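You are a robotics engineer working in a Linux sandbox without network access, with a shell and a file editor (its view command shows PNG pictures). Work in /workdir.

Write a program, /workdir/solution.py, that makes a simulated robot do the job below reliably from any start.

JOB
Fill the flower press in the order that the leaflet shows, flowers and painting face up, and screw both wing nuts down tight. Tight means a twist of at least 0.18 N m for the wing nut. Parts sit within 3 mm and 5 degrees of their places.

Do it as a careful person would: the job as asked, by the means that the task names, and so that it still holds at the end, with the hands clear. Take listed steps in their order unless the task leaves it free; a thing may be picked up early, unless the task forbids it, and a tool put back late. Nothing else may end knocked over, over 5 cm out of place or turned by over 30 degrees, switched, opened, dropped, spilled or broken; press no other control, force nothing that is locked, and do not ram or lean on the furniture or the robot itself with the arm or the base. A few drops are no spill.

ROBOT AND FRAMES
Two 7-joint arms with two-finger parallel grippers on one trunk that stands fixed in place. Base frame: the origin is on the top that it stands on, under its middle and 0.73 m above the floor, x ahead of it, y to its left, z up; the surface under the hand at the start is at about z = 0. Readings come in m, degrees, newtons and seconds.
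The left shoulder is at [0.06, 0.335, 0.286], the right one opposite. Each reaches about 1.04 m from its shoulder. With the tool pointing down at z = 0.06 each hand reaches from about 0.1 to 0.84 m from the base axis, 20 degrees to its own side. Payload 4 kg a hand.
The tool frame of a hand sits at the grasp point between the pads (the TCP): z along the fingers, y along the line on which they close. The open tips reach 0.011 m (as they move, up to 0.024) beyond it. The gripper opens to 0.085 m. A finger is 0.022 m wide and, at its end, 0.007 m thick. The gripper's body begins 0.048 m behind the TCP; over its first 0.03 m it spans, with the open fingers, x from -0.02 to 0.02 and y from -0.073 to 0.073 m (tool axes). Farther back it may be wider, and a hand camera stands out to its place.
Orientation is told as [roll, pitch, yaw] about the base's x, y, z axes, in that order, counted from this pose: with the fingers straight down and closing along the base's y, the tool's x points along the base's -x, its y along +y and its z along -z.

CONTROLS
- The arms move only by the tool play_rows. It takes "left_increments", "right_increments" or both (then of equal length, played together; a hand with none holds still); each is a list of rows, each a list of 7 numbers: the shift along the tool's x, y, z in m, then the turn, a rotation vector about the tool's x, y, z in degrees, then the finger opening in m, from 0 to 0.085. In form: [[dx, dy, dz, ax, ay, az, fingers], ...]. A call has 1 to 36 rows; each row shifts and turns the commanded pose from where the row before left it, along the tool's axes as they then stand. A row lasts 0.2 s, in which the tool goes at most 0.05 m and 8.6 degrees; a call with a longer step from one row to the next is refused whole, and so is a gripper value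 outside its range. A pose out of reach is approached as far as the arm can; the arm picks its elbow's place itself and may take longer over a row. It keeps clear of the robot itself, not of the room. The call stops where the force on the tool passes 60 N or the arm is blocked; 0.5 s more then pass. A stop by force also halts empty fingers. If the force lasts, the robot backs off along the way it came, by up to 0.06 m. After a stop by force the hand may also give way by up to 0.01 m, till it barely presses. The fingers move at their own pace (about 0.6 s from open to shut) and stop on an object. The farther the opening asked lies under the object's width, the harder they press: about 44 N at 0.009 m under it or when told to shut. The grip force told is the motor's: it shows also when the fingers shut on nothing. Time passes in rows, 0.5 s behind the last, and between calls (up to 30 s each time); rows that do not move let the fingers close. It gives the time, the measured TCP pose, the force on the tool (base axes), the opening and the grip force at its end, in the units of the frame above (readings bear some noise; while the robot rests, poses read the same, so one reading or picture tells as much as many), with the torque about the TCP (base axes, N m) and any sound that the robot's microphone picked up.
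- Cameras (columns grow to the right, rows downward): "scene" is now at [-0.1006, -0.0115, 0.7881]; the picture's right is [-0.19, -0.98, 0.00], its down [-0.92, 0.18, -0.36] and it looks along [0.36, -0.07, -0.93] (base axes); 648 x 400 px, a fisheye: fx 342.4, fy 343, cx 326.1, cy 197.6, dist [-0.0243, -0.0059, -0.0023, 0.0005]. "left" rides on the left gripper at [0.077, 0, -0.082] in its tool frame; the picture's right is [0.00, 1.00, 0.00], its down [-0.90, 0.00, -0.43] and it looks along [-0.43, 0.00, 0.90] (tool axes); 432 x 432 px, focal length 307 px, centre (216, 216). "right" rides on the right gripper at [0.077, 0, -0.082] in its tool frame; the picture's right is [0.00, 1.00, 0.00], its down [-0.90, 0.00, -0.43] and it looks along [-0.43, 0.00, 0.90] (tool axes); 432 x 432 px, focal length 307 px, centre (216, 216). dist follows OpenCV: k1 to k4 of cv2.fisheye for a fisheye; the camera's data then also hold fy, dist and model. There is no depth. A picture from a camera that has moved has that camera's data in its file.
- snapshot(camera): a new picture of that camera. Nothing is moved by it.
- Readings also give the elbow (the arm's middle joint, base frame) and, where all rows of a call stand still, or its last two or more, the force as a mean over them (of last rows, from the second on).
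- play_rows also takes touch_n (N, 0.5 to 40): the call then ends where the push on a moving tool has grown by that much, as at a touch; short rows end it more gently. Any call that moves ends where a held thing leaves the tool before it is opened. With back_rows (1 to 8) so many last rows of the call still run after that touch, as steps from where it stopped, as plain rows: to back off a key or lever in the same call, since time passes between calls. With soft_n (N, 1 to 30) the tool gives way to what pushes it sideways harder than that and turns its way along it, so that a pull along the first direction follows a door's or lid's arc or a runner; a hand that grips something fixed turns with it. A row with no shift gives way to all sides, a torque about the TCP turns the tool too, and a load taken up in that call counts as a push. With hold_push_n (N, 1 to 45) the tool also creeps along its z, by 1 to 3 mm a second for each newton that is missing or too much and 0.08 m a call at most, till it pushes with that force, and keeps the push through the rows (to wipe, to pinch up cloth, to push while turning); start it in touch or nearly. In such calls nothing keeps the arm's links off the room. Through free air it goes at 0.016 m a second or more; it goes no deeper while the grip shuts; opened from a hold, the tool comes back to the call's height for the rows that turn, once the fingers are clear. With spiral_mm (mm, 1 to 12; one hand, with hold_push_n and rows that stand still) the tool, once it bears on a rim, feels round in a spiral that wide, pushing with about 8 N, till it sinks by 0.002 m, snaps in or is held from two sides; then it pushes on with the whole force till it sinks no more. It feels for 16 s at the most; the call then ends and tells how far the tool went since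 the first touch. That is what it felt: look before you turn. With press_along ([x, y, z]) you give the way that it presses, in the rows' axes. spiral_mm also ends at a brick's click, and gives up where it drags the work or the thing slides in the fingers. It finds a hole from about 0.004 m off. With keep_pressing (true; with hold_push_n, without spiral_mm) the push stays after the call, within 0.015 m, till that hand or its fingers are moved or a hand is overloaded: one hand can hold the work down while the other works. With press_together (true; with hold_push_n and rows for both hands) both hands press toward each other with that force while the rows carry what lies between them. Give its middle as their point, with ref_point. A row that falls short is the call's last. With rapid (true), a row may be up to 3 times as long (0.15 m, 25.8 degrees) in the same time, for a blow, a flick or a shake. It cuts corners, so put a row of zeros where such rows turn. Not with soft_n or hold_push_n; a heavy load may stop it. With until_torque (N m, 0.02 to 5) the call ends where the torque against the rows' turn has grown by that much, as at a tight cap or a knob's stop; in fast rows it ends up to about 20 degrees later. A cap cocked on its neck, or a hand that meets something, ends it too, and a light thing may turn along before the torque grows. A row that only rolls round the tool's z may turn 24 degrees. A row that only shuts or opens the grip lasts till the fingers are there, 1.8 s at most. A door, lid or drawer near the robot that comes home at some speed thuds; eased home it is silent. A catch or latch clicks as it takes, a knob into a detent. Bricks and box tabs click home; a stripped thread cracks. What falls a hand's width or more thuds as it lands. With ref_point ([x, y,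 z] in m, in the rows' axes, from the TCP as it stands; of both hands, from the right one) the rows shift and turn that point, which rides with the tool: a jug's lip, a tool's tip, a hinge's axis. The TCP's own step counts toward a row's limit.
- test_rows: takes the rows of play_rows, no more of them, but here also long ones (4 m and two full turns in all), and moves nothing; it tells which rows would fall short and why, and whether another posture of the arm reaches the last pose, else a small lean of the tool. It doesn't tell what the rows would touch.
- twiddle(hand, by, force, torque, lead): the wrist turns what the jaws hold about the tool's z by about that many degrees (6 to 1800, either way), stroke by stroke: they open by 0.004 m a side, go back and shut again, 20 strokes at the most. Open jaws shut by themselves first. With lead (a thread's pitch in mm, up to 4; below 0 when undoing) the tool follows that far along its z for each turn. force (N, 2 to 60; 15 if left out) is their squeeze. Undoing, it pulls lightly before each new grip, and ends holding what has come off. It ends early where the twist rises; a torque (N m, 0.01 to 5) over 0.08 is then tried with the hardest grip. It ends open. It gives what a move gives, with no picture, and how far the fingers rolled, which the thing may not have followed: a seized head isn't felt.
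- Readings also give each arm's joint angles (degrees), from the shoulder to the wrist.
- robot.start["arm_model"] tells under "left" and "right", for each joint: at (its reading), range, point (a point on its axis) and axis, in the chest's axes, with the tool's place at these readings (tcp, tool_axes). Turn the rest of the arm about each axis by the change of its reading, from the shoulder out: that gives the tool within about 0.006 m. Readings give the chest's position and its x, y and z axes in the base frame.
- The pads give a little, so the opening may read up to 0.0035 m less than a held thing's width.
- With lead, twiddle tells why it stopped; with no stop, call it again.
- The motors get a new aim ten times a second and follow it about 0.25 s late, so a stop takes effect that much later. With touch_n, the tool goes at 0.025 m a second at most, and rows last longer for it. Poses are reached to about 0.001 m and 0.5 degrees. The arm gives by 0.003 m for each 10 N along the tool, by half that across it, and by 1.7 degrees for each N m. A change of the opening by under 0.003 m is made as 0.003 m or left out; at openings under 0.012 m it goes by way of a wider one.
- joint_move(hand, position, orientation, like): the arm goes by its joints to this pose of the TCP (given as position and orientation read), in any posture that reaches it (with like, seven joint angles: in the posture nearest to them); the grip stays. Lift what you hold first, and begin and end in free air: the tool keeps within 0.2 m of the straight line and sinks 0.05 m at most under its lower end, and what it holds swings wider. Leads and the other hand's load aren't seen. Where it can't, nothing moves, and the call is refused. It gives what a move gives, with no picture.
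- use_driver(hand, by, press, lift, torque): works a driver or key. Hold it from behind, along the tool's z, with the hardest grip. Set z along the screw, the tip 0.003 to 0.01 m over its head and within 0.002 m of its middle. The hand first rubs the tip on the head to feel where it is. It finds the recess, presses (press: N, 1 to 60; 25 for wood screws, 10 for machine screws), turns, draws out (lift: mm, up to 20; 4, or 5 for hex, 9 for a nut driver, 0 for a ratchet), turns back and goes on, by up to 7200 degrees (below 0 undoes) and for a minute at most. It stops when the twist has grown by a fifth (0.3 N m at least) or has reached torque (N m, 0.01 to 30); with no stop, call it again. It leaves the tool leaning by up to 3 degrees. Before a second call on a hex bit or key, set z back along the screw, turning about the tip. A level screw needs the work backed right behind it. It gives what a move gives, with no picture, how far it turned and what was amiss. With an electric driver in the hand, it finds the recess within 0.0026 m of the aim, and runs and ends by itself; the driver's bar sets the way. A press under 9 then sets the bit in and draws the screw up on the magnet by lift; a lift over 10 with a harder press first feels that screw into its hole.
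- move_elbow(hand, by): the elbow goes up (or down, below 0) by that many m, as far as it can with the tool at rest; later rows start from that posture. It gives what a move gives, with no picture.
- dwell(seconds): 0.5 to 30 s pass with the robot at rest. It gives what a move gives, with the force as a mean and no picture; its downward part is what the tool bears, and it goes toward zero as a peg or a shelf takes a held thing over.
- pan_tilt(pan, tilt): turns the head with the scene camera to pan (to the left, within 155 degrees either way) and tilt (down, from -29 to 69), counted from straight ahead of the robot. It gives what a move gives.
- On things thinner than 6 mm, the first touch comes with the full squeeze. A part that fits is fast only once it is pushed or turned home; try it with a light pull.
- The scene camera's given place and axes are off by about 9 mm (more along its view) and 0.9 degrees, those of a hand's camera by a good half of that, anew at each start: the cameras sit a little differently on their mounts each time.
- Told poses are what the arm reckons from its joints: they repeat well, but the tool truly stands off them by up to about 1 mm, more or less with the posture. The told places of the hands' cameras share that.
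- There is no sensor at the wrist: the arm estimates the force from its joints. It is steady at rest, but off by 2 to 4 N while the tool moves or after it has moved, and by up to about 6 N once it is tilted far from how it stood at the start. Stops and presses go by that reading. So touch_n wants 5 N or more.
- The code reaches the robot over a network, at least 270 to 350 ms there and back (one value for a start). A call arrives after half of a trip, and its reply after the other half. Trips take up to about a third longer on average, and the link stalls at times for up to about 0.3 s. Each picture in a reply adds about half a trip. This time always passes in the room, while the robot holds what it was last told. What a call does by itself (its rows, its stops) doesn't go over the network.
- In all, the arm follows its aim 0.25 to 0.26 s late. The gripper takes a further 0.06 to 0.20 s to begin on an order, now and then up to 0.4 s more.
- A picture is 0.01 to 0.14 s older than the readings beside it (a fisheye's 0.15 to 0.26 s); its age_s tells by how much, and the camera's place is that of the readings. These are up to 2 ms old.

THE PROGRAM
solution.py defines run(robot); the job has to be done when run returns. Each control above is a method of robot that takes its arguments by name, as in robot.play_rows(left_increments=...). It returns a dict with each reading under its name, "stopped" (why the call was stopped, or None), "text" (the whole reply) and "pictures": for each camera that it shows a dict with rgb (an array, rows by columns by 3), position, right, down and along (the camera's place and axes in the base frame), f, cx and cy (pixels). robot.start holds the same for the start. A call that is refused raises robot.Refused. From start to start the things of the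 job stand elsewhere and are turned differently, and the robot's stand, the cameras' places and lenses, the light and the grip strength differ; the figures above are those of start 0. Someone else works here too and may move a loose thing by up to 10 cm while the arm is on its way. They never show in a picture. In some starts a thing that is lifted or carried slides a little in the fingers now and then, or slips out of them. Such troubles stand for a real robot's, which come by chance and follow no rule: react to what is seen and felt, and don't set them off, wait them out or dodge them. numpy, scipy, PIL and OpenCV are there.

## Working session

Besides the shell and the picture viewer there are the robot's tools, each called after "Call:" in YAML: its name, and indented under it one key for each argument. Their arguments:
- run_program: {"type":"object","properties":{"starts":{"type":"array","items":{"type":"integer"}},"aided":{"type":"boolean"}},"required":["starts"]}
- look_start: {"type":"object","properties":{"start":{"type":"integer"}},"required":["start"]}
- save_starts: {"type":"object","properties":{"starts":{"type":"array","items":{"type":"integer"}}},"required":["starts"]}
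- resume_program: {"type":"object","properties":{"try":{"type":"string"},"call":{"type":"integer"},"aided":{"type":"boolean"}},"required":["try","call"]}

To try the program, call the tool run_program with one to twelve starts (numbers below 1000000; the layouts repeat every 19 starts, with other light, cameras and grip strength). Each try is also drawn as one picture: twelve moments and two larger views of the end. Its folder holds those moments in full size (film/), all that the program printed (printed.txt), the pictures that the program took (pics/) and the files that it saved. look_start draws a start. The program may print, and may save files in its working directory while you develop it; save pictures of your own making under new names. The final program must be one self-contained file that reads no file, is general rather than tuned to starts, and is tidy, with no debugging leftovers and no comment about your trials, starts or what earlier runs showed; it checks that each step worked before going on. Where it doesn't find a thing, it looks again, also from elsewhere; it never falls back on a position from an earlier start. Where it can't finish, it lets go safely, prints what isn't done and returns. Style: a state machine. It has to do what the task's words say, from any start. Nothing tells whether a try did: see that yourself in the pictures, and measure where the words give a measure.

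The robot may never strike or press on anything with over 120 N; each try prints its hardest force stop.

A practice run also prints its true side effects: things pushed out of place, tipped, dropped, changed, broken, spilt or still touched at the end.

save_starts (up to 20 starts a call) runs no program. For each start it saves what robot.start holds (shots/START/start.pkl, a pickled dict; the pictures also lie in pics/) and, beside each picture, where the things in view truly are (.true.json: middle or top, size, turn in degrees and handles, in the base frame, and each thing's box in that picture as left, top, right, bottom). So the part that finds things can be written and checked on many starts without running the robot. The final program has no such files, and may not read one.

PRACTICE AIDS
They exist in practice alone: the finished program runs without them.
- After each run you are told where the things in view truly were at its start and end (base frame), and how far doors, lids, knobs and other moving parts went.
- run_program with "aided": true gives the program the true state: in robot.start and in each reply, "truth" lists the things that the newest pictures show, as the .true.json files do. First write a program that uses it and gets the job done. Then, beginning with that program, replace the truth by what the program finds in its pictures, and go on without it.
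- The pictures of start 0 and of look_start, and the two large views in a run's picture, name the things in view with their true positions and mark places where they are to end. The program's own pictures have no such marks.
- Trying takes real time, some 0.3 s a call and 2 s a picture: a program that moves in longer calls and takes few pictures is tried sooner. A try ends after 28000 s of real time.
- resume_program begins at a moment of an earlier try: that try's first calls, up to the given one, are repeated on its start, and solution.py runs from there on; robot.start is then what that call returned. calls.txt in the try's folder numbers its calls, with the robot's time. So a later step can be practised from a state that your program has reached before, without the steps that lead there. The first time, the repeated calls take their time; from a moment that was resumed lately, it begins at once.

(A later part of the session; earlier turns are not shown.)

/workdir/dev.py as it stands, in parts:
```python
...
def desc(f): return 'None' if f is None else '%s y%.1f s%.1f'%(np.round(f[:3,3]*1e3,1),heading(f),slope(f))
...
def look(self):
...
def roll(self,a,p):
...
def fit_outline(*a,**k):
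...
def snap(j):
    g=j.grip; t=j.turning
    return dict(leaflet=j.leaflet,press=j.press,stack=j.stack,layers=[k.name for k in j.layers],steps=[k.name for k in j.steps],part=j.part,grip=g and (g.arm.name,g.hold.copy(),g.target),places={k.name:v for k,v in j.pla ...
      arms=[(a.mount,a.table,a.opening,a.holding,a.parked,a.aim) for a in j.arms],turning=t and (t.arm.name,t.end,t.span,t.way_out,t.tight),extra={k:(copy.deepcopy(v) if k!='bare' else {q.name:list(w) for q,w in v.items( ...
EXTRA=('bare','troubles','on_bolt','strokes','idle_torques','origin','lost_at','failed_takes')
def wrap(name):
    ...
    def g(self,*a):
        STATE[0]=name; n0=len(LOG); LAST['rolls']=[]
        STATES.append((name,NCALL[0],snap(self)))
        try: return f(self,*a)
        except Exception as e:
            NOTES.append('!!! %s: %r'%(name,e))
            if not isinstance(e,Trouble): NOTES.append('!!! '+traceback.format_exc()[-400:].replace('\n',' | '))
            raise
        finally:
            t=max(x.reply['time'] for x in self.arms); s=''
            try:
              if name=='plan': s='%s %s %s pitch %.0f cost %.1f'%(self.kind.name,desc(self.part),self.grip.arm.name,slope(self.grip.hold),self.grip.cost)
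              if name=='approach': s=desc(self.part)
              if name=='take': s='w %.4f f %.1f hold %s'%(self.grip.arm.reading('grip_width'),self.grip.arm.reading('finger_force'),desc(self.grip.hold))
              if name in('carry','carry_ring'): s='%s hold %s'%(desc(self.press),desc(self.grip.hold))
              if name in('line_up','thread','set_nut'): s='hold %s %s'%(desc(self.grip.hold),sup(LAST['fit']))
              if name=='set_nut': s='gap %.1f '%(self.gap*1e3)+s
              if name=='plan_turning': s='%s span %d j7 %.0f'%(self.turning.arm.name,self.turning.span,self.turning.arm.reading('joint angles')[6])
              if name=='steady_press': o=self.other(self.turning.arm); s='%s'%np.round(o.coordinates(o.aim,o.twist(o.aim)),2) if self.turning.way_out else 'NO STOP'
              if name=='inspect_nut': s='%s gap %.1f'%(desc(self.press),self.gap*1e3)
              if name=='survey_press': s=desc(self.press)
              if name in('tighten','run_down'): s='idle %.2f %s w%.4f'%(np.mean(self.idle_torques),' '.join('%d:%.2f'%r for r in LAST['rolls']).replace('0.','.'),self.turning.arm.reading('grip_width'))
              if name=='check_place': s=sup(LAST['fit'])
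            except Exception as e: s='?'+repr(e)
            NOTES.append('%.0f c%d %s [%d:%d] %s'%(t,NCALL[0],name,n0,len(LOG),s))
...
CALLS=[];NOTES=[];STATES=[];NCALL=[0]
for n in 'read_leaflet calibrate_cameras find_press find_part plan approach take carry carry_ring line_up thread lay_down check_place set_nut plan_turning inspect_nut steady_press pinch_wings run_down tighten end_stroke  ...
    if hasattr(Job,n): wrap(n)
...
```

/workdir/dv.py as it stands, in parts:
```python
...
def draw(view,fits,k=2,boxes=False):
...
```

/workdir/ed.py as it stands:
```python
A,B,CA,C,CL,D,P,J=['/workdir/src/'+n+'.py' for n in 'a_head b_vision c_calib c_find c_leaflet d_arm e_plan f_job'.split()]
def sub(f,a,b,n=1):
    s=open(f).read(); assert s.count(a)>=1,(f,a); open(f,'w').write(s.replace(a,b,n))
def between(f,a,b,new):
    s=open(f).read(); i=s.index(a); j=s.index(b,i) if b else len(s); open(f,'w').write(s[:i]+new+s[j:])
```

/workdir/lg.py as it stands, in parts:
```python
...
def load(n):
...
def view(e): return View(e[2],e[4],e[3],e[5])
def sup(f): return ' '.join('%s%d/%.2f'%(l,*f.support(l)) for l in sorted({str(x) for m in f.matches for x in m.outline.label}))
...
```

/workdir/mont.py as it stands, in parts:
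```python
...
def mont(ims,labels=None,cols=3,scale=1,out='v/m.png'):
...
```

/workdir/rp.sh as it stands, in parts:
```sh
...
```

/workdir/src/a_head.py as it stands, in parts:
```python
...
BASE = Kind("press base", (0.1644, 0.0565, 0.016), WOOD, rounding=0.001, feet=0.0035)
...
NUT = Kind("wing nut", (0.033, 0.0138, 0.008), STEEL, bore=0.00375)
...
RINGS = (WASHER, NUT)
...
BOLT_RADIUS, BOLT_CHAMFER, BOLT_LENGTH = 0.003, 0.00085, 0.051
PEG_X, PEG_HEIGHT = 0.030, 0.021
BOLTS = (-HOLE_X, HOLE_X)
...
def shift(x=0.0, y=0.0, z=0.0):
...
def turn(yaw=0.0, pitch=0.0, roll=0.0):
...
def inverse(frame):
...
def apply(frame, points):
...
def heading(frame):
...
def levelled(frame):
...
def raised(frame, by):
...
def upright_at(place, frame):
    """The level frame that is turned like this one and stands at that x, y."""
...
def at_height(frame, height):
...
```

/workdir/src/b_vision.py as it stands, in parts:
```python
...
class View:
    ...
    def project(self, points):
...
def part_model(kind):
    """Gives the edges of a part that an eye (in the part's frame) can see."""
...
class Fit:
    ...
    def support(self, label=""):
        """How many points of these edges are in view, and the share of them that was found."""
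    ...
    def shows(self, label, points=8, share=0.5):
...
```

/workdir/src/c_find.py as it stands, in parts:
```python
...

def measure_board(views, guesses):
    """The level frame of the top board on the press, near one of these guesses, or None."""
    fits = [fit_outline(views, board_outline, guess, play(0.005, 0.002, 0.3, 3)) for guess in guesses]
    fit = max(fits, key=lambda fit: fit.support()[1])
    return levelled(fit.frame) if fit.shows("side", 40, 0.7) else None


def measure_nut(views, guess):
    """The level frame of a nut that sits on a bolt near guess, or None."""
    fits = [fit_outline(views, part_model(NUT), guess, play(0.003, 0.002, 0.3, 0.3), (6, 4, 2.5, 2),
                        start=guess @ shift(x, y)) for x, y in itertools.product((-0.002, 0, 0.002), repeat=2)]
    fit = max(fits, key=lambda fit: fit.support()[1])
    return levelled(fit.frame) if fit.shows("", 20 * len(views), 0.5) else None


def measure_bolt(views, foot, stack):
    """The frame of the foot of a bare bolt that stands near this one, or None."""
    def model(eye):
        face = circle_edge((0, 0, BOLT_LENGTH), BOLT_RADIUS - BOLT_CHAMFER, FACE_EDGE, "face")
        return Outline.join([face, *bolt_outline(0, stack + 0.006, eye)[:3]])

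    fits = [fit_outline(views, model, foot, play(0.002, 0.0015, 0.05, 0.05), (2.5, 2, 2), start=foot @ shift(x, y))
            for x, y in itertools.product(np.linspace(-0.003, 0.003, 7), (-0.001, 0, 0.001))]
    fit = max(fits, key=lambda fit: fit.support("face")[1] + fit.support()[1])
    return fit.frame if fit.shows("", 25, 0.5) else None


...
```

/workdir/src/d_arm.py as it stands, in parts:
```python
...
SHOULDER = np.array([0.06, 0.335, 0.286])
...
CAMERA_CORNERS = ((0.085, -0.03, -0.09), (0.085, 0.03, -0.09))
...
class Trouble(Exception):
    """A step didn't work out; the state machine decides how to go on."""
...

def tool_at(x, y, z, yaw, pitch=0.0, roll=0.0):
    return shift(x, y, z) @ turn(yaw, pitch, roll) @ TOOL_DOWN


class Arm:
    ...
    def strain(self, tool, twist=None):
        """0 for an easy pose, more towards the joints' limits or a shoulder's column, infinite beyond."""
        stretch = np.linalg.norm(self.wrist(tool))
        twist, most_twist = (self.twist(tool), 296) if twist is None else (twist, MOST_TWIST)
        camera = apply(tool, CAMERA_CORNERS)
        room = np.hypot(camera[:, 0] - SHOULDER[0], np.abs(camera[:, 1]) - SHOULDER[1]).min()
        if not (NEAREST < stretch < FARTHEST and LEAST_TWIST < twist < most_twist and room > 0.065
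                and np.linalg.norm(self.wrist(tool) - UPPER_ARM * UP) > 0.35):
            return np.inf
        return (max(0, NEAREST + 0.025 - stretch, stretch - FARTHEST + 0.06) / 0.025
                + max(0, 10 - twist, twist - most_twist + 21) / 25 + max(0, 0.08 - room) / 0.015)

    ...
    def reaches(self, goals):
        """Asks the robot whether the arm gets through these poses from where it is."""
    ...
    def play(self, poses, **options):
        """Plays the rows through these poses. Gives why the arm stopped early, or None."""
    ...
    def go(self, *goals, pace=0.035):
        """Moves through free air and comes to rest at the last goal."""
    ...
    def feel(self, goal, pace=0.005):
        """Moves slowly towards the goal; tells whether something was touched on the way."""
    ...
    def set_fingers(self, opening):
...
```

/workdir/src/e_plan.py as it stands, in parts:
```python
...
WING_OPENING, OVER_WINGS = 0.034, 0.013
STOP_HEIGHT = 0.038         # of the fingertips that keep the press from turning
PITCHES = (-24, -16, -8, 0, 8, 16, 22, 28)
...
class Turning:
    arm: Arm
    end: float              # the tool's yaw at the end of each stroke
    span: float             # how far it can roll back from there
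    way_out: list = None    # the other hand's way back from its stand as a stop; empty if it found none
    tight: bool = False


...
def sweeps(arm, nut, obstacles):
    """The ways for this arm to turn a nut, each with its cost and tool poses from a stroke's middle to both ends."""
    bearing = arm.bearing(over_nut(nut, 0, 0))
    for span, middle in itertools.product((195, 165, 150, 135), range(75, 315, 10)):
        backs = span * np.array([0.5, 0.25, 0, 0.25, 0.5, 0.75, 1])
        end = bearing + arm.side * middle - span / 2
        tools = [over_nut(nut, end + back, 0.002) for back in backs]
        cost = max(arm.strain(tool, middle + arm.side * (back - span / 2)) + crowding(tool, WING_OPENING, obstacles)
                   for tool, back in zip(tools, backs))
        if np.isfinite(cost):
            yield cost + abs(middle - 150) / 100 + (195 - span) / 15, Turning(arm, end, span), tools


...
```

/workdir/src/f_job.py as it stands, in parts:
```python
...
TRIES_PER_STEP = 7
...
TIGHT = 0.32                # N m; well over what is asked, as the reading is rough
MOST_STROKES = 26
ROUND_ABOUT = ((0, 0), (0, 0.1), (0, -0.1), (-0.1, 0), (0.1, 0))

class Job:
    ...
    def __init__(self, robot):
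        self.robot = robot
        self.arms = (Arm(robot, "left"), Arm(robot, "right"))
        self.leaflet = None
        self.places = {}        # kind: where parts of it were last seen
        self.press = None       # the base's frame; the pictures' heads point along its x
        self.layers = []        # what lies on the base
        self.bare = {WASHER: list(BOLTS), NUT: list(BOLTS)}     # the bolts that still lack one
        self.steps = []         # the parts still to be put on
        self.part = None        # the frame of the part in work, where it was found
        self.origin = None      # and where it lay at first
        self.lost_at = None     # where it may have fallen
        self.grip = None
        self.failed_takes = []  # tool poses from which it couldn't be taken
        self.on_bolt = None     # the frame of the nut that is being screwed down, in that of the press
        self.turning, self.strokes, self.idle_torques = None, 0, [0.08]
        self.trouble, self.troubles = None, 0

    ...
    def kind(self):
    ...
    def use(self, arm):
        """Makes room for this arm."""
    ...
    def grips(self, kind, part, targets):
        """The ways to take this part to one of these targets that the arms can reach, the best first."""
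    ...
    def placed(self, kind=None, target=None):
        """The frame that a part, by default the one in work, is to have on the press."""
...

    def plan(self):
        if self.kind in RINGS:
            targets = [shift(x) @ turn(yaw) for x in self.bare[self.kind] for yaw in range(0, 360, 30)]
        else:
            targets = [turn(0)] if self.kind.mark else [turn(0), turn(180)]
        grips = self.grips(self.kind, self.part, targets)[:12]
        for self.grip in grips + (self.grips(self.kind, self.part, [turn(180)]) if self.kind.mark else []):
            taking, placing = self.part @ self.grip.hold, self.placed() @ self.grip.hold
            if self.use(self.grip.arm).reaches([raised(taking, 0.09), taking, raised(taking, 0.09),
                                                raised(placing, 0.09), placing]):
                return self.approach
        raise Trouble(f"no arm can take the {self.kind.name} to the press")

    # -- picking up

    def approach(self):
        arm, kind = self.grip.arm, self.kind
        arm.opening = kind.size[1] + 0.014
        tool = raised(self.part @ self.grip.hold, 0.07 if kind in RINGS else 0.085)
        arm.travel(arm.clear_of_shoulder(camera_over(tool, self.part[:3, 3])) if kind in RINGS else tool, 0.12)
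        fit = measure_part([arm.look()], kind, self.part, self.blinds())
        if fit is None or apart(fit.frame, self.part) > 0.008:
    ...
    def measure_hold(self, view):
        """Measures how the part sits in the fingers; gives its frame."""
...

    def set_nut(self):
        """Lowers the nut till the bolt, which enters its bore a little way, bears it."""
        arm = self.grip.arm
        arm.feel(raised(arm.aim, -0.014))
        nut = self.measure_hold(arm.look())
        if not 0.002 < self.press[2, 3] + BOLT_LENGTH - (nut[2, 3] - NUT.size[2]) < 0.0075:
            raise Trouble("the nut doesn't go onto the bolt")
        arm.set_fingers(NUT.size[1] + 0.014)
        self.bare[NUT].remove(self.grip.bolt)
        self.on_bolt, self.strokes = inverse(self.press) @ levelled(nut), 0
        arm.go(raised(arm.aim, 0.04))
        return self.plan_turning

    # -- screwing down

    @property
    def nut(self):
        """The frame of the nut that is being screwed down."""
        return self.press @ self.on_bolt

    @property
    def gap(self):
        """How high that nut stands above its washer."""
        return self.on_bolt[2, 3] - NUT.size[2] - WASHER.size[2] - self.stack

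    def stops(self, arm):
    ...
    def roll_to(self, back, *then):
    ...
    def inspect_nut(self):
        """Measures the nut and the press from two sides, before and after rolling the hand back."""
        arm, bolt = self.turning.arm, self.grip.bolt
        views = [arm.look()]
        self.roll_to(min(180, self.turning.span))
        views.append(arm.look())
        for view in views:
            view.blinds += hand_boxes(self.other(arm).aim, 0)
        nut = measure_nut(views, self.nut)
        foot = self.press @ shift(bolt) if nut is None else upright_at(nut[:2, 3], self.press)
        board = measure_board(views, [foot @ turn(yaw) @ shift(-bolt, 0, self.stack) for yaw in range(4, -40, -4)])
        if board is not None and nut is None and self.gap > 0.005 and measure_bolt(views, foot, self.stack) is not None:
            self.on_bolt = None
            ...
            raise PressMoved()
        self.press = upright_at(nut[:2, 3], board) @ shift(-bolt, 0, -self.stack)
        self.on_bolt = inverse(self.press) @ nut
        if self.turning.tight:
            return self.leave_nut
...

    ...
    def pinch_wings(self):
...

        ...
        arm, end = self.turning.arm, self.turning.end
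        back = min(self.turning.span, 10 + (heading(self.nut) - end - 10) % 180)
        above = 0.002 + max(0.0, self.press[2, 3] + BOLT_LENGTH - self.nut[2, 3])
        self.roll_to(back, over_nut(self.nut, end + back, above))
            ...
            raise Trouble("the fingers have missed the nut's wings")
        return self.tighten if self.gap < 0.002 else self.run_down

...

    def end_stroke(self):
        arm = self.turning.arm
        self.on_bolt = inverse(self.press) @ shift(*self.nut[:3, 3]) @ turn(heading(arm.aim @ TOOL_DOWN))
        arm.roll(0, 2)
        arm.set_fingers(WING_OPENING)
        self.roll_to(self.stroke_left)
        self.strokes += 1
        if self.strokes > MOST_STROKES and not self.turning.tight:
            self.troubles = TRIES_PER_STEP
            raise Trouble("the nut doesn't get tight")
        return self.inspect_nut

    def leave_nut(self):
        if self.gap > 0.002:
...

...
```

View /workdir/v/m.png

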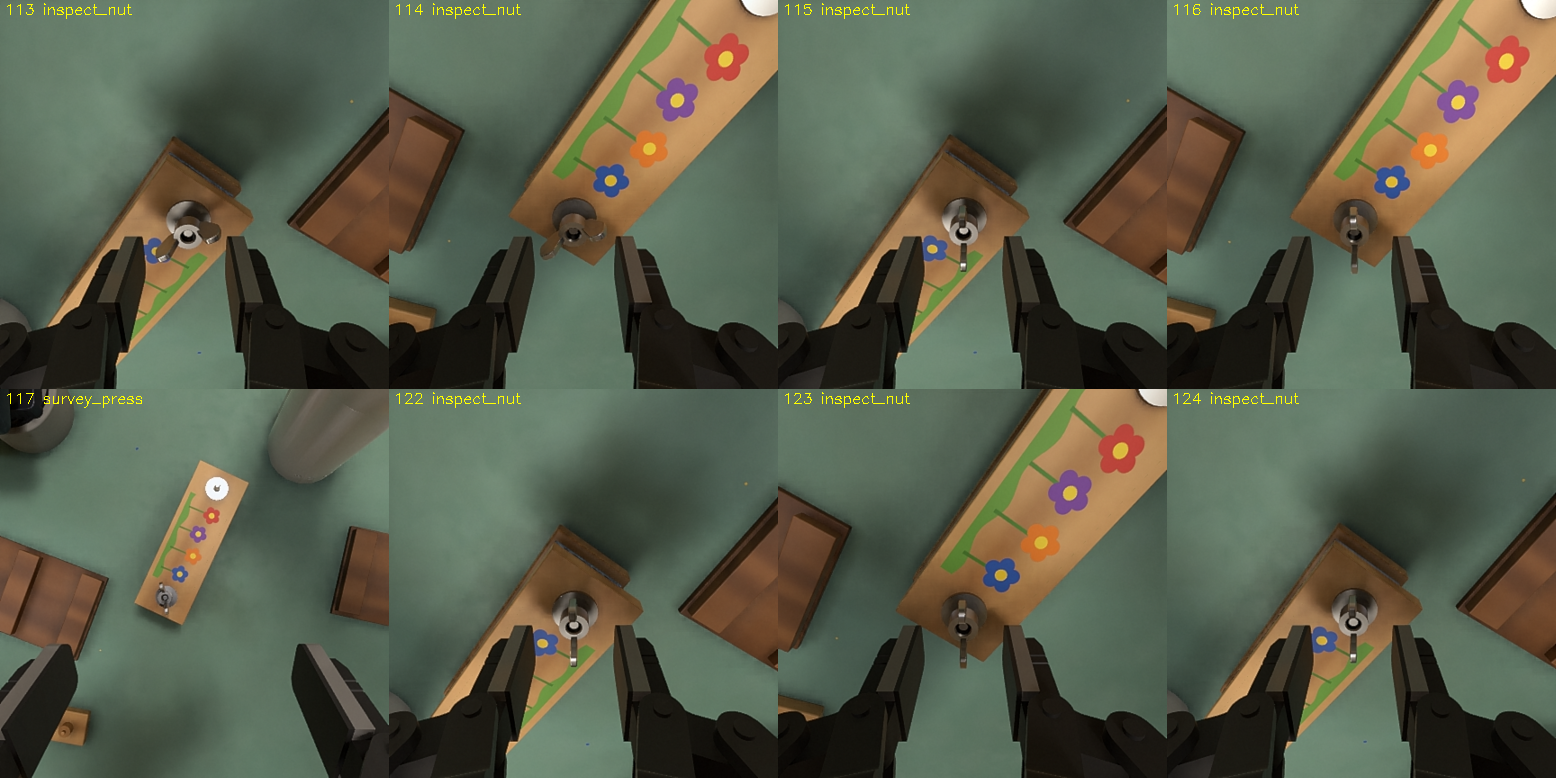

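```bash
cd /workdir; sed -n 1,303p src/b_vision.py
```

```text
# ---------------------------------------------------------------- pictures

def log_colour(rgb):
    logs = np.log(np.maximum(rgb, 0) + 4.0)
    green = logs[..., 1]
    return np.stack([logs[..., 0] - green, logs[..., 2] - green, green], -1)


class View:
    """A picture, the camera that took it and what is known to stand in its way."""

    def __init__(self, picture, mount=np.zeros(7), opening=None, table=None):
        self.image = np.asarray(picture["rgb"], np.float32)
        axes = np.stack([picture["right"], picture["down"], picture["along"]], 1)
        self.told = pose(Rotation.from_matrix(axes).as_matrix(), picture["position"])
        self.told_focal = np.array([picture["f"], picture.get("fy", picture["f"])])
        self.centre = np.array([picture["cx"], picture["cy"]])
        self.fisheye = picture.get("dist")
        self.remount(mount)
        self.tool = self.told @ inverse(CAMERA_IN_TOOL)
        self.blinds = [] if opening is None else finger_boxes(self.tool, opening)
        self.table = self.table_colour() if table is None else table

    def remount(self, mount):
        """Corrects the told camera: shift, rotation vector and change of focal length."""
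        self.camera = nudged(self.told, mount)
        self.eye = self.camera[:3, 3]
        self.focal = self.told_focal * (1 + mount[6])

    def moved_to(self, tool, opening):
        """What a hand's camera would have in view from there."""
        view = copy.copy(self)
        view.camera = tool @ inverse(self.tool) @ self.camera
        view.eye, view.tool, view.blinds = view.camera[:3, 3], tool, finger_boxes(tool, opening)
        return view

    def table_colour(self):
        colours = log_colour(self.image[::3, ::3]).reshape(-1, 3)
        green = (colours[:, 0] < -0.06) & (colours[:, 1] < 0.05) & (colours[:, 2] > 4.0)
        return np.median(colours[green] if green.any() else colours, 0)

    def project(self, points):
        local = (points - self.eye) @ self.camera[:3, :3]
        across, depth = local[..., :2], np.maximum(local[..., 2:], 1e-4)
        if self.fisheye is None:
            return self.centre + self.focal * across / depth
        angle = np.arctan2(np.linalg.norm(across, axis=-1, keepdims=True), depth)
        angle = angle * (1 + sum(k * angle ** (2 * i + 2) for i, k in enumerate(self.fisheye)))
        return self.centre + self.focal * angle * unit(across)

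    def sample(self, pixels):
        flat = np.clip(pixels, -9, 9999).astype(np.float32).reshape(pixels.shape[0], -1, 2)
        colours = cv2.remap(self.image, flat, None, cv2.INTER_CUBIC, borderMode=cv2.BORDER_REPLICATE)
        return colours.reshape(*pixels.shape[:-1], 3)

    def colours(self, points):
        """Tint and log brightness at these points, against the table's."""
        return log_colour(self.sample(self.project(points))) - self.table

    def sees(self, points, blinds=(), border=3):
        pixels = self.project(points)
        limit = np.array(self.image.shape[1::-1]) - 1 - border
        seen = ((pixels > border) & (pixels < limit)).all(-1)
        for box in (*self.blinds, *blinds):
            seen[seen] = ~box.hides(points[seen], self.eye)
        return seen


def likeness(colours, tint, spread=0.11):
    """1 where the colours have this tint, falling to 0 away from it."""
    off = (colours[..., :2] - tint) / [spread, 1.3 * spread]
    return 1 / (1 + (off ** 2).sum(-1) ** 3)


# ---------------------------------------------------------------- outlines

FACE_EDGE, WOOD_EDGE, METAL_EDGE, RIM_EDGE = range(4)


@dataclass
class Outline:
    """Points on a part's edges, in its frame. The points of one edge share a label."""
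    point: np.ndarray
    tangent: np.ndarray
    outward: np.ndarray
    style: np.ndarray
    label: np.ndarray

    @staticmethod
    def of(point, tangent, outward, style, label):
        spread = lambda value: np.broadcast_to(np.asarray(value, float), point.shape)
        return Outline(point, spread(tangent), spread(outward),
                       np.full(len(point), style), np.full(len(point), label, "U8"))

    @staticmethod
    def join(outlines):
        return Outline(*map(np.concatenate, zip(*(vars(each).values() for each in outlines))))

    def only(self, chosen):
        return Outline(*(values[chosen] for values in vars(self).values()))


def sign_of(number):
    return "-" if number < 0 else "+"


def line_edge(start, end, spacing, outward, style, label, eye=None, radius=0.0):
    """A straight edge; with a radius, the silhouette of a rod round it."""
    start, end = np.asarray(start, float), np.asarray(end, float)
    points = np.linspace(start, end, max(2, int(np.linalg.norm(end - start) / spacing) + 1))
    if radius:
        normal = unit(np.cross(end - start, eye - start))
        outward = normal * np.sign(normal @ outward)
        points = points + radius * outward
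    return Outline.of(points, unit(end - start), outward, style, label)


def circle_edge(centre, radius, style, label, hole=False, angles=np.arange(0, 360, 15)):
    angles = np.radians(angles)
    radial = np.stack([np.cos(angles), np.sin(angles), 0 * angles], 1)
    return Outline.of(centre + radius * radial, np.cross(UP, radial), -radial if hole else radial,
                      style, label)


def slab_outline(kind, eye):
    """The rim of a sheet's face, or the silhouette of a board."""
    half, rounding = np.array([*kind.size[:2], 0]) / 2, kind.rounding
    edges = []
    for axis, sign in itertools.product((0, 1), (-1, 1)):
        outward, along = sign * np.eye(3)[axis], np.eye(3)[1 - axis]
        middle = outward * (half[axis] - rounding) - UP * rounding
        if kind.rounding and eye @ outward > half[axis]:
            middle[2] = rounding + kind.feet - kind.size[2]
        reach = along * (half[1 - axis] - 0.004)
        edges.append(line_edge(middle - reach, middle + reach, 0.003, outward,
                               WOOD_EDGE if kind.rounding else FACE_EDGE,
                               ("end", "side")[axis] + sign_of(sign), eye, rounding))
    return edges


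def bolt_outline(x, bottom, eye):
    """The silhouette of the bolt at x on the base, from the height bottom up."""
    label, shoulder = "bolt" + sign_of(x), BOLT_LENGTH - BOLT_CHAMFER
    away = np.array([x - eye[0], -eye[1], 0.0])
    edges = [line_edge((x, 0, bottom), (x, 0, shoulder - 0.0005), 0.0015, side * np.cross(UP, away),
                       METAL_EDGE, label, eye, BOLT_RADIUS) for side in (-1, 1)]
    angles = np.arange(-75, 76, 15)
    steep = np.linalg.norm(away) * np.cos(np.radians(angles)) < eye[2] - BOLT_LENGTH
    angles = angles + np.degrees(np.arctan2(away[1], away[0]))
    return edges + [
        circle_edge((x, 0, shoulder), BOLT_RADIUS, METAL_EDGE, label, angles=angles[steep]),
        circle_edge((x, 0, BOLT_LENGTH), BOLT_RADIUS - BOLT_CHAMFER, METAL_EDGE, label,
                    angles=angles[~steep])]


def bolt_boxes(base):
    reach = BOLT_RADIUS + 0.0008
    return [Box(base, (x - reach, -reach, 0), (x + reach, reach, BOLT_LENGTH + 0.0008))
            for x in BOLTS]


def press_model(stack=0.0, bare=BOLTS):
    """The base's silhouette and its bare bolts, under a stack of this height."""
    blinds = bolt_boxes(np.eye(4)) + [slab(shift(x, 0, BOLT_LENGTH + 0.01), (0.034, 0.034, 0.022))
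                                      for x in BOLTS if x not in bare]
    if stack:
        blinds.append(slab(shift(z=stack), (*PAD.size[:2], stack), 0.0015))
    if stack > 0.035:
        blinds.append(slab(shift(z=stack), TOP.size, 0.0015))

    def model(eye):
        outline = Outline.join(slab_outline(BASE, eye))
        outline = outline.only(~np.any([box.hides(outline.point, eye) for box in blinds], 0))
        return Outline.join([outline] + [edge for x in bare for edge in bolt_outline(x, stack + 0.004, eye)])
    return model


def board_outline(eye):
    """The rim of the top board on the press, but for an end that has only wood behind it."""
    return Outline.join([edge for edge in slab_outline(TOP, eye) if eye[0] * edge.outward[0, 0] < TOP.size[0] / 2])


def part_model(kind):
    """Gives the edges of a part that an eye (in the part's frame) can see."""
    def block(eye):
        outline = Outline.join(slab_outline(kind, eye))
        pegs = [Box(shift(x), low, high) for x in (-PEG_X, PEG_X)
                for low, high in (((-0.011, -0.011, 0.008), (0.011, 0.011, 0.014)),
                                  ((-0.017, -0.004, 0.014), (0.017, 0.004, 0.028)))]
        return outline.only(~np.any([box.hides(outline.point, eye) for box in pegs], 0))

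    def ring(eye):
        angles = np.arange(0, 360, 10)
        outline = Outline.join([circle_edge((0, 0, 0), kind.size[1] / 2, FACE_EDGE, "rim", angles=angles),
                                circle_edge((0, 0, 0), kind.bore, FACE_EDGE, "bore", hole=True)])
        wings = [Box(side, low, high) for side in (turn(0), turn(180)) if kind is NUT
                 for low, high in (((0.0055, -0.002, -0.001), (0.0165, 0.002, 0.004)),
                                   ((0.008, -0.002, 0.004), (0.0165, 0.002, 0.01)))]
        return outline.only(~np.any([box.hides(outline.point, eye) for box in wings], 0)) if wings else outline

    def layer(eye):
        return Outline.join(slab_outline(kind, eye) + [
            circle_edge((x, 0, 0), kind.bore, FACE_EDGE, "hole" + sign_of(x), hole=True) for x in BOLTS])

    return {BASE: press_model(), BLOCK: block, WASHER: ring, NUT: ring}.get(kind, layer)


# ---------------------------------------------------------------- fitting outlines

@dataclass
class Match:
    """Where the points of an outline were found in a view."""
    view: View
    outline: Outline
    pixel: np.ndarray
    normal: np.ndarray
    found: np.ndarray

    def misses(self, frame):
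        """Pixels between each projected point and the edge found for it."""
        projected = self.view.project(apply(frame, self.outline.point))
        return ((projected - self.pixel) * self.normal).sum(1)


def match_edges(view, model, frame, reach, blinds=()):
    """Searches across each visible edge point, reach pixels to either side."""
    outline = model(apply(inverse(frame), view.eye))
    outline = outline.only(view.sees(apply(frame, outline.point), blinds, border=4))
    if not len(outline.point):
        return None
    pixel = view.project(apply(frame, outline.point))
    along = unit(view.project(apply(frame, outline.point + 1e-4 * outline.tangent)) - pixel)
    normal = along[:, ::-1] * [1, -1]
    outward = view.project(apply(frame, outline.point + 1e-4 * outline.outward)) - pixel
    normal *= np.sign((outward * normal).sum(1, keepdims=True))

    offsets = np.arange(-reach - 1, reach + 1.01, 0.5)
    profile = view.sample(pixel[:, None, None] + offsets[:, None, None] * normal[:, None, None]
                          + np.array([[-0.8], [0.0], [0.8]]) * along[:, None, None]).mean(2)
    change = np.linalg.norm(profile[:, 2:] - profile[:, :-2], axis=2)
    redness = 250 * (profile[..., 0] - profile[..., 1]) / (profile[..., 0] + profile[..., 1] + 30)
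    wooden = outline.style == WOOD_EDGE
    change[wooden] = (redness[:, :-2] - redness[:, 2:])[wooden]

    middle = change[:, 1:-1]
    peaks = ((middle >= change[:, :-2]) & (middle > change[:, 2:])
             & (middle > np.maximum(4.0, 0.4 * middle.max(1, keepdims=True))))
    best = (peaks * middle * np.exp(-0.5 * (offsets[2:-2] / reach) ** 2)).argmax(1)
    if reach < 4:
        # Of edges close together, a face ends at the innermost and metal at the outermost.
        best = np.where(outline.style == FACE_EDGE, peaks.argmax(1), best)
        best = np.where(outline.style == METAL_EDGE,
                        peaks.shape[1] - 1 - peaks[:, ::-1].argmax(1), best)
    before, at, after = (change[np.arange(len(best)), best + i] for i in range(3))
    offset = offsets[best + 2] + np.clip(
        0.25 * (before - after) / np.minimum(before - 2 * at + after, -1e-6), -0.5, 0.5)
    return Match(view, outline, pixel + offset[:, None] * normal, normal, peaks.any(1))


@dataclass
class Fit:
    frame: np.ndarray
    matches: list

    def hits(self, match):
        return match.found & (abs(match.misses(self.frame)) < 0.9)

    def support(self, label=""):
        """How many points of these edges are in view, and the share of them that was found."""
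        hits = [hit for match in self.matches
                for hit in self.hits(match)[np.char.startswith(match.outline.label, label)]]
        return len(hits), (np.mean(hits) if hits else 0.0)

    def shows(self, label, points=8, share=0.5):
        count, found = self.support(label)
        return count >= points and found >= share


def play(across, height, tilt, yaw):
    """How far a pose may be off its guess: m across and in height, degrees of tilt and yaw."""
    return np.r_[across, across, height, np.radians([tilt, tilt, yaw])]


def fit_outline(views, model, guess, slack, reaches=(9, 6, 3.5, 2.5, 2), blinds=(), start=None):
    """The pose near guess at which the model's edges lie on those of the pictures."""
    frame, matches = guess if start is None else start, []
    for reach in reaches:
        matches = [match for view in views
                   if (match := match_edges(view, model, frame, reach, blinds))]
        if not matches:
            break
        found = np.concatenate([match.found for match in matches])
        misses = lambda at: np.concatenate([match.misses(at) for match in matches])[found]
        slopes = np.stack([misses(nudged(frame, 1e-5 * axis)) - misses(frame)
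                           for axis in np.eye(6)], 1) / 1e-5
        scale = 0.25 * reach
        for _ in range(4):
            miss = misses(frame)
            weighted = slopes.T / (1 + (miss / scale) ** 2) / (2 * scale) ** 2
            pull = weighted @ miss + step_between(guess, frame) / slack ** 2
            frame = nudged(frame, -np.linalg.solve(weighted @ slopes + np.diag(slack ** -2.0), pull))
    return Fit(frame, matches)
```

```bash
cd /workdir; cat > t35.py <<'E'
from lg import *
import sys
L,S=load(sys.argv[1])
idx=[i for i,e in enumerate(L) if e[0]=='inspect_nut']
ims=[];lab=[];k=0
for i in idx[::2]:
    s=L[i][6]; ex=s['extra']; vs=[view(L[i]),view(L[i+1])]
    press=s['press']; nut=press@ex['on_bolt']
    gap=.0058-.0005*ex['strokes']
    g=at_height(nut,.016+.039+.002+.008+gap)
    out=[]
    for vv in (vs,vs[:1],vs[1:]):
        fits = [fit_outline(vv, part_model(NUT), g, play(0.003, 0.0002, 0.3, 0.3), (6, 4, 2.5, 2), start=g @ shift(x, y)) for x, y in itertools.product((-0.002, 0, 0.002), repeat=2)]
        f=max(fits, key=lambda fit: fit.support()[1]); out.append('%s %.2f'%(np.round((inverse(g)@f.frame)[:3,3]*1e3,1),f.support()[1]))
        if vv is vs:
            for v in vs:
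                u,w=v.project(g[:3,3]).astype(int)*4; ims.append(draw(v,[f],4)[w-120:w+120,u-120:u+120]); lab.append(str(i))
    b=measure_board(vs,[raised(press,.039)]); 
    print(i,ex['strokes'],*out,'| board',None if b is None else np.round((inverse(g)@b@shift(s['grip'][2][0,3]))[:2,3]*1e3,1))
mont(ims[:16],lab[:16],8,.8)
E
python t35.py 032_start10
```

```text
113 0 [-0.4  1.4  0.2] 0.71 [-0.4  1.6  0. ] 0.94 [ 0.2  0.8 -0. ] 0.80 | board [0.4 1.5]
115 1 [-0.5 -0.9 -0.1] 0.59 [0.1 0.  0. ] 0.98 [-0.4 -1.1 -0. ] 0.85 | board None
118 1 [-0.1 -0.5  0.1] 0.61 [ 0.  -0.4  0. ] 0.98 [-0.7 -1.3 -0. ] 0.83 | board [ 0.1 -1.1]
120 2 [-1.3  0.2 -0.2] 0.63 [-1.6  0.3 -0. ] 1.00 [-2.2 -0.9  0. ] 0.89 | board [-1.4 -0.7]
122 3 [ 0.1 -0.2 -0. ] 0.66 [ 0.1 -0.1 -0. ] 1.00 [-0.6 -1.1  0. ] 0.91 | board [ 0.2 -0.5]
124 4 [-0.9 -0.4  0.2] 0.72 [-0.3  0.1 -0. ] 1.00 [-1.2 -0.6 -0. ] 0.96 | board [-0.5  0.3]
126 5 [1.  0.6 0. ] 0.65 [ 1.   0.6 -0. ] 1.00 [-0.1 -0.4 -0. ] 0.83 | board [0.8 0.9]
128 6 [-0.   0.7  0. ] 0.69 [ 0.   0.8 -0. ] 0.98 [-0.7 -0.1 -0. ] 0.90 | board [-0.1  1.1]
130 7 [-0.1  0.5  0. ] 0.72 [-0.   0.6 -0. ] 0.98 [-0.9 -0.4 -0. ] 0.81 | board [-0.1  1.3]
132 8 [-0.4 -0.2  0.2] 0.81 [-0.   0.1  0. ] 1.00 [-0.8 -0.4  0. ] 0.96 | board [-0.3  1.4]
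134 9 [0.4 0.6 0. ] 0.67 [0.4 0.6 0. ] 0.98 [-0.6 -0.3 -0. ] 0.92 | board [0.2 1.5]
136 10 [-1.1 -1.4 -0. ] 0.64 [-1.1 -1.3 -0. ] 0.98 [-1.7 -2.6 -0. ] 0.96 | board [-1.  -0.7]
138 11 [ 0.9 -1.9  0.1] 0.67 [ 1.4 -1.2  0. ] 0.98 [ 0.8 -2.  -0. ] 1.00 | board [ 1.1 -1. ]
140 12 [ 0.7 -1.5  0.1] 0.75 [ 1.1 -1.   0. ] 0.92 [ 0.5 -1.7 -0. ] 0.98 | board [ 0.5 -1.3]
142 13 [-2.5 -2.7  0.1] 0.59 [-2.3 -2.6 -0. ] 0.88 [-3.6 -3.6 -0. ] 0.91 | board None
```

View /workdir/v/m.png

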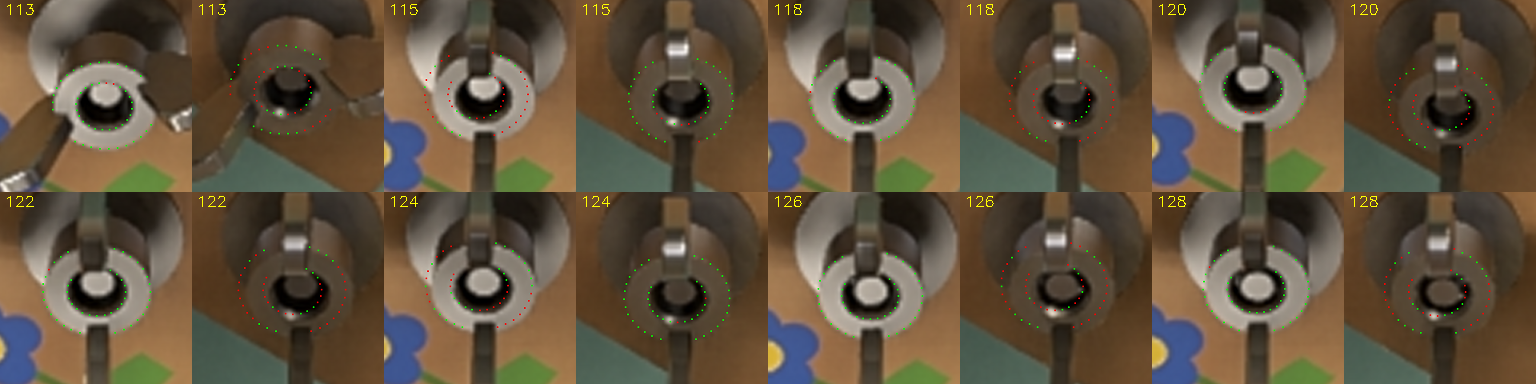

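```bash
cd /workdir; ./rp.sh 032_start10 14 598 | cut -c1-330
```

```text
#585 set_nut play_rows {'left_increments': 2}  [0.134, 0.2249, 0.0864]  [0.0, 28.2, -33.3]  [-0.2, -1.7, 1.4]  0.0272  [4.9, 39.2, -53.3, 137.0, 25.5, 48.3, 132.6]
#586 set_nut play_rows {'left_increments': 4}  [0.134, 0.2252, 0.1266]  [0.0, 28.2, -33.3]  [0.6, -1.9, -0.5]  0.0276  [-1.4, 33.2, -60.7, 134.6, 18.9, 56.3, 137.3]
#587 plan_turning play_rows {'left_increments': 20}  [0.3307, 0.6194, 0.2603]  [0.1, 0.1, 86.5]  [-0.4, 0.4, 0.5]  0.0276  [-73.6, 18.3, -35.2, 97.2, 11.3, 68.2, 129.1]
#588 plan_turning test_rows {'right_increments': 25} right hand would fall short: row 23, 24, 25 (row 23: the arm would meet the robot's body; short by 0.0 m and 21.0 degrees; no clear posture reaches the last pose from here; it does with the tool turned by [7.0, 13.0, 0.0] degrees about the base axes)
#589 plan_turning test_rows {'right_increments': 25} right hand would fall short: row 23, 24, 25 (row 23: the arm would meet the robot's body; short by 0.0 m and 12.0 degrees; no clear posture reaches the last pose from here; it does with the tool turned by [9.0, 12.0, 0.0] degrees about the base axes)
#590 plan_turning test_rows {'right_increments': 25} right hand would fall short: row 22, 23, 24, 25 (row 22: the arm would meet the robot's body; short by 0.0 m and 11.0 degrees; no clear posture reaches the last pose from here; it does with the tool turned by [5.0, 14.0, 0.0] degrees about the base axes)
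#591 plan_turning test_rows {'right_increments': 34} right hand would fall short: row 31, 32, 33, 34 (row 31: the arm would meet the robot's body; short by 0.0 m and 3.0 degrees; no clear posture reaches the last pose from here; it does with the tool turned by [9.0, 12.0, 0.0] degrees about the base axes)
#592 plan_turning test_rows {'right_increments': 34} right hand would fall short: row 31, 32, 33, 34 (row 31: the arm would meet the robot's body; short by 0.0 m and 13.0 degrees; no clear posture reaches the last pose from here; it does with the tool turned by [7.0, 13.0, 0.0] degrees about the base axes)
#593 plan_turning test_rows {'right_increments': 34} right hand would fall short: row 32, 33, 34 (row 32: the arm would meet the robot's body; short by 0.0 m and 8.0 degrees; no clear posture reaches the last pose from here; it does with the tool turned by [11.0, 10.0, 0.0] degrees about the base axes)
#594 plan_turning test_rows {'right_increments': 34} right hand would fall short: row 31, 32, 33, 34 (row 31: the arm would meet the robot's body; short by 0.0 m and 10.0 degrees; another posture of the arm reaches the last pose)
#595 plan_turning test_rows {'right_increments': 34} right hand would fall short: row 32, 33, 34 (row 32: the arm would meet the robot's body; short by 0.0 m and 14.0 degrees; no clear posture reaches the last pose from here; it does with the tool turned by [10.0, 11.0, 0.0] degrees about the base axes)
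#596 plan_turning test_rows {'right_increments': 34} right hand would fall short: row 32, 33, 34 (row 32: the arm would meet the robot's body; short by 0.0 m and 4.0 degrees; no clear posture reaches the last pose from here; it does with the tool turned by [12.0, 9.0, 0.0] degrees about the base axes)
#597 plan_turning test_rows {'right_increments': 34} right hand would fall short: row 30, 31, 32, 33, 34 (row 30: the arm would meet the robot's body; short by 0.0 m and 7.0 degrees; no clear posture reaches the last pose from here; it does with the tool turned by [6.0, 14.0, 0.0] degrees about the base axes)
#598 plan_turning test_rows {'right_increments': 34} right hand would fall short: row 33, 34 (row 33: the arm would meet the robot's body; short by 0.0 m and 7.0 degrees; no clear posture reaches the last pose from here; it does with the tool turned by [13.0, 7.0, 0.0] degrees about the base axes)
```

```bash
cd /workdir; python - <<'E'
from ed import *
sub(A,'''PEG_X, PEG_HEIGHT''','''THREAD_PITCH, NUT_ENTRY = 0.001, 0.0035      # a nut slips this far onto its bolt before the thread takes it
PEG_X, PEG_HEIGHT''')
sub(D,'''def tool_at(x, y, z, yaw''','''def column_room(points):
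    """How near these points come to the column under either shoulder."""
    points = np.atleast_2d(points)
    return np.hypot(points[:, 0] - SHOULDER[0], np.abs(points[:, 1]) - SHOULDER[1]).min()


def tool_at(x, y, z, yaw''')
sub(D,'''        camera = apply(tool, CAMERA_CORNERS)
        room = np.hypot(camera[:, 0] - SHOULDER[0], np.abs(camera[:, 1]) - SHOULDER[1]).min()
''','''        room = column_room(apply(tool, CAMERA_CORNERS))
''')
sub(P,"(195, 165, 150, 135)","(195, 165, 135)")
sub(P,"STOP_HEIGHT = 0.038 ","TURNING_ROOM = 0.155        # that a hand needs between a nut and a shoulder's column\nSTOP_HEIGHT = 0.038 ")
between(C,"def measure_board(","def measure_bolt(",'''def measure_board(views, guesses):
    """The level frame of the top board on the press, near one of these guesses, or None."""
    fits = [fit_outline([view], board_outline, guess, play(0.005, 0.001, 0.3, 3))
            for view in views for guess in guesses]
    fits = [fit for fit in fits if fit.shows("side", 30, 0.7)]
    return levelled(max(fits, key=lambda fit: np.prod(fit.support())).frame) if fits else None


def measure_nut(views, guess):
    """The x, y of a nut that sits on a bolt near guess, or None. Opposite views cancel each other's error."""
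    places = []
    for view in views:
        fits = [fit_outline([view], part_model(NUT), guess, play(0.003, 0.0002, 0.3, 0.3), (6, 4, 2.5, 2),
                            start=guess @ shift(x, y)) for x, y in itertools.product((-0.003, 0, 0.003), repeat=2)]
        fit = max(fits, key=lambda fit: fit.support()[1])
        if fit.shows("rim", 10, 0.6) and fit.shows("bore", 10, 0.6):
            places.append(fit.frame[:2, 3])
    return np.mean(places, 0) if places else None


''')
between(J,"    def plan(self):","    # -- picking up",'''    def targets(self):
        """Sets of places on the press that would do for the part in work, in the order of choice."""
        if self.kind in RINGS:
            bolts = sorted(self.bare[self.kind], key=lambda x: column_room(apply(self.press, [x, 0, 0])))
            return [[shift(x) @ turn(yaw) for yaw in range(0, 360, 30)] for x in bolts]
        return [[turn(0)], [turn(180)]] if self.kind.mark else [[turn(0), turn(180)]]

    def plan(self):
        for targets in self.targets():
            for self.grip in self.grips(self.kind, self.part, targets)[:20]:
                taking, placing = self.part @ self.grip.hold, self.placed() @ self.grip.hold
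                if self.use(self.grip.arm).reaches([raised(taking, 0.09), taking, raised(taking, 0.09),
                                                    raised(placing, 0.09), placing]):
                    return self.approach
        raise Trouble(f"no arm can take the {self.kind.name} to the press")

''')
between(J,"    def set_nut(self):","    # -- screwing down",'''    def set_nut(self):
        """Lowers the nut till the bolt, which enters its bore a little way, bears it."""
        arm, bolt = self.grip.arm, self.grip.bolt
        arm.feel(raised(arm.aim, -0.014))
        nut = inverse(self.press) @ self.measure_hold(arm.look())
        seat = shift(bolt, 0, BOLT_LENGTH - NUT_ENTRY + NUT.size[2]) @ turn(heading(nut))
        if not -0.004 < nut[2, 3] - seat[2, 3] < 0.0015:
            raise Trouble("the nut doesn't go onto the bolt")
        self.bare[NUT].remove(bolt)
        self.on_bolt = seat
        return self.make_room

    def make_room(self):
        """Slides the press lengthwise by the nut, if a column is too near for turning it, and lets go."""
        arm, start = self.grip.arm, self.grip.arm.aim
        shifts = [shift(*-np.sign(self.grip.bolt) * by * self.press[:3, 0]) for by in np.arange(0, 0.041, 0.005)]
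        if column_room(self.nut[:3, 3]) < TURNING_ROOM - 0.01:
            best = max(shifts, key=lambda move: min(TURNING_ROOM, column_room((move @ self.nut)[:3, 3])))
            arm.feel(best @ start)
            self.press = shift(*(arm.aim - start)[:2, 3]) @ self.press
        arm.set_fingers(NUT.size[1] + 0.014)
        arm.go(raised(arm.aim, 0.04))
        return self.plan_turning

''')
sub(J,'''        foot = self.press @ shift(bolt) if nut is None else upright_at(nut[:2, 3], self.press)
        board = measure_board(views, [foot @ turn(yaw) @ shift(-bolt, 0, self.stack) for yaw in range(4, -40, -4)])
''','''        foot = self.press @ shift(bolt) if nut is None else upright_at(nut, self.press)
        board = measure_board(views, [foot @ turn(yaw) @ shift(-bolt, 0, self.stack) for yaw in range(16, -44, -4)])
''')
sub(J,'''        self.press = upright_at(nut[:2, 3], board) @ shift(-bolt, 0, -self.stack)
        self.on_bolt = inverse(self.press) @ nut
''','''        self.on_bolt = self.on_bolt @ turn(heading(self.press) - heading(board))
        self.press = at_height(upright_at(nut, board), BASE.size[2]) @ shift(-bolt)
''')
sub(J,'''        back = min(self.turning.span, 10 + (heading(self.nut) - end - 10) % 180)
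''','''        self.turning.stroke = 10 + (heading(self.nut) - end - 10) % 180
        back = min(self.turning.span, self.turning.stroke)
''')
sub(J,"return self.tighten if self.gap < 0.002 else self.run_down","return self.tighten if self.gap < 0.0017 else self.run_down")
between(J,"    def end_stroke(self):","    def leave_nut",'''    def end_stroke(self):
        """Reckons how far the nut has come down, and lets go of it."""
        arm, turned = self.turning.arm, self.turning.stroke - self.stroke_left
        self.on_bolt = self.on_bolt @ turn(-turned) @ shift(z=-THREAD_PITCH * turned / 360)
        arm.roll(0, 2)
        arm.set_fingers(WING_OPENING)
        self.roll_to(self.stroke_left)
        if self.gap < -0.004 and not self.turning.tight:
            self.troubles = TRIES_PER_STEP
            raise Trouble("the nut doesn't get tight")
        return self.inspect_nut

''')
sub(J,"MOST_STROKES = 26\n","")
sub(J,"self.turning, self.strokes, self.idle_torques = None, 0, [0.08]","self.turning, self.idle_torques = None, [0.08]")
sub(P,'''    way_out: list = None ''','''    stroke: float = 0.0     # how far the wings stood from there when they were taken
    way_out: list = None ''')
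E
sed -i "s/t.span,t.way_out/t.span,t.stroke,t.way_out/; s/set_nut plan_turning/set_nut make_room plan_turning/" dev.py
sed -i "s/if name=='survey_press'/if name in('survey_press','make_room')/" dev.py
cat > t36.py <<'E'
from lg import *
import sys,time
for r in sys.argv[1:]:
  L,S=load(r)
  idx=[i for i,e in enumerate(L) if e[0]=='inspect_nut']
  for i in idx[::2]:
    s=L[i][6]; ex=s['extra']; vs=[view(L[i]),view(L[i+1])]; t=time.process_time()
    press=s['press']; nut=press@ex['on_bolt']; bolt=s['grip'][2][0,3]
    g=at_height(nut,.016+.039+.002+.008+.0065-.0005*ex['strokes']) if 'strokes' in ex else nut
    n=measure_nut(vs,g); foot=upright_at(n,press)
    b=measure_board(vs,[foot @ turn(yaw) @ shift(-bolt, 0, .039) for yaw in range(16, -44, -4)])
    print(i,np.round((n-g[:2,3])*1e3,1),desc(Fit(b,[])) if b is not None else None,'%.1f'%(time.process_time()-t))
  for i,e in enumerate(L):
    if e[0]=='carry_ring' and L[i-1][0]=='carry_ring':
      s=e[6]; b=measure_board([view(L[i-1]),view(e)],[raised(s['press'],.039)]); print('ring',i,None if b is None else np.round((b-s['press'])[:3,3]*1e3,1))
E
python t36.py 032_start10
```

```text
113 [-1.  -0.7] [177.  185.4  53.9] yaw -28.4 slope 0.0 sup 0.00 0.8
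115 [0.1 0.6] [177.2 185.6  53.7] yaw -28.4 slope 0.0 sup 0.00 0.7
118 [0.2 0.9] [177.4 185.6  53.6] yaw -28.3 slope 0.0 sup 0.00 0.8
120 [1.8 0.6] [177.2 185.6  53.8] yaw -28.4 slope 0.0 sup 0.00 0.7
122 [0.2 0.7] [174.6 185.3  53.8] yaw -28.8 slope 0.0 sup 0.00 0.7
124 [0.7 0.4] [173.5 185.2  53.9] yaw -29.4 slope 0.0 sup 0.00 0.8
126 [-0.4 -0.2] [174.4 184.2  53.8] yaw -28.2 slope 0.0 sup 0.00 0.7
128 [ 0.4 -0.3] [173.4 183.8  53.7] yaw -28.8 slope 0.0 sup 0.00 0.7
130 [ 0.5 -0. ] [174.  183.3  53.7] yaw -29.3 slope 0.0 sup 0.00 0.7
132 [0.4 0.2] [174.3 183.1  54.4] yaw -29.6 slope 0.0 sup 0.00 0.8
134 [ 0.1 -0.1] [174.4 183.4  54.6] yaw -29.8 slope 0.0 sup 0.00 0.8
136 [1.1 2.1] [174.9 185.   54.6] yaw -29.6 slope 0.0 sup 0.00 0.7
138 [-1.3  1.4] [173.9 187.2  54.2] yaw -29.0 slope 0.0 sup 0.00 0.7
140 [-1.   1.2] [173.8 188.9  54.4] yaw -28.4 slope 0.0 sup 0.00 0.7
142 [-0.1  4.4] [176.5 198.4  54.3] yaw -33.4 slope 0.0 sup 0.00 0.7
ring 92 [ 0.3  0.2 38.1]
ring 100 None
ring 108 [ 0.3 -0.2 37.9]
ring 148 [ 0.9  0.4 37.9]
```

```bash
cd /workdir; python - <<'E'
from lg import *
for r in ('032_start10','032_start1'):
  L,S=load(r)
  for i,e in enumerate(L):
    if e[0]=='carry_ring' and i<116:
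      s=e[6]; v=view(e); f=fit_outline([v], board_outline, raised(s['press'],.039), play(0.005, 0.001, 0.3, 3)); print(i,sup(f),np.round((f.frame-s['press'])[:3,3]*1e3,1))
L,S=load('032_start10')
ims=[]
for i in (99,100):
    e=L[i];s=e[6]; v=view(e); f=fit_outline([v], board_outline, raised(s['press'],.039), play(0.005, 0.001, 0.3, 3)); ims.append(draw(v,[f],2))
mont(ims,['a','b'],2,.7)
E
```

```text
91 end+17/1.00 side+34/1.00 side-34/1.00 [ 0.3  0.2 38.1]
92 end+17/1.00 side+34/1.00 side-34/1.00 [ 0.1 -0.1 38.1]
99 end-17/1.00 side+9/1.00 side-18/1.00 [ 0.2 -0.2 38.3]
100 end-17/1.00 side+19/1.00 side-9/1.00 [ 0.2 -0.5 38.4]
107 side+18/1.00 side-14/1.00 [-0.2 -0.3 38.2]
108 end+17/1.00 side+18/1.00 side-29/1.00 [ 0.3 -0.2 37.9]
91 side+19/1.00 side-21/1.00 [-0.   0.  38.1]
92 end+17/1.00 end-17/1.00 side+53/1.00 side-53/1.00 [ 1.2  0.3 37.9]
100 end-17/1.00 side+34/0.79 side-16/1.00 [ 0.4 -0.6 37.7]
101 side+31/1.00 side-8/1.00 [ 0.4 -0.9 38. ]
109 side+13/1.00 side-29/1.00 [-0.1  0.2 38.5]
110 end+17/1.00 end-17/1.00 side+53/1.00 side-37/1.00 [ 1.4  0.6 38.5]
```

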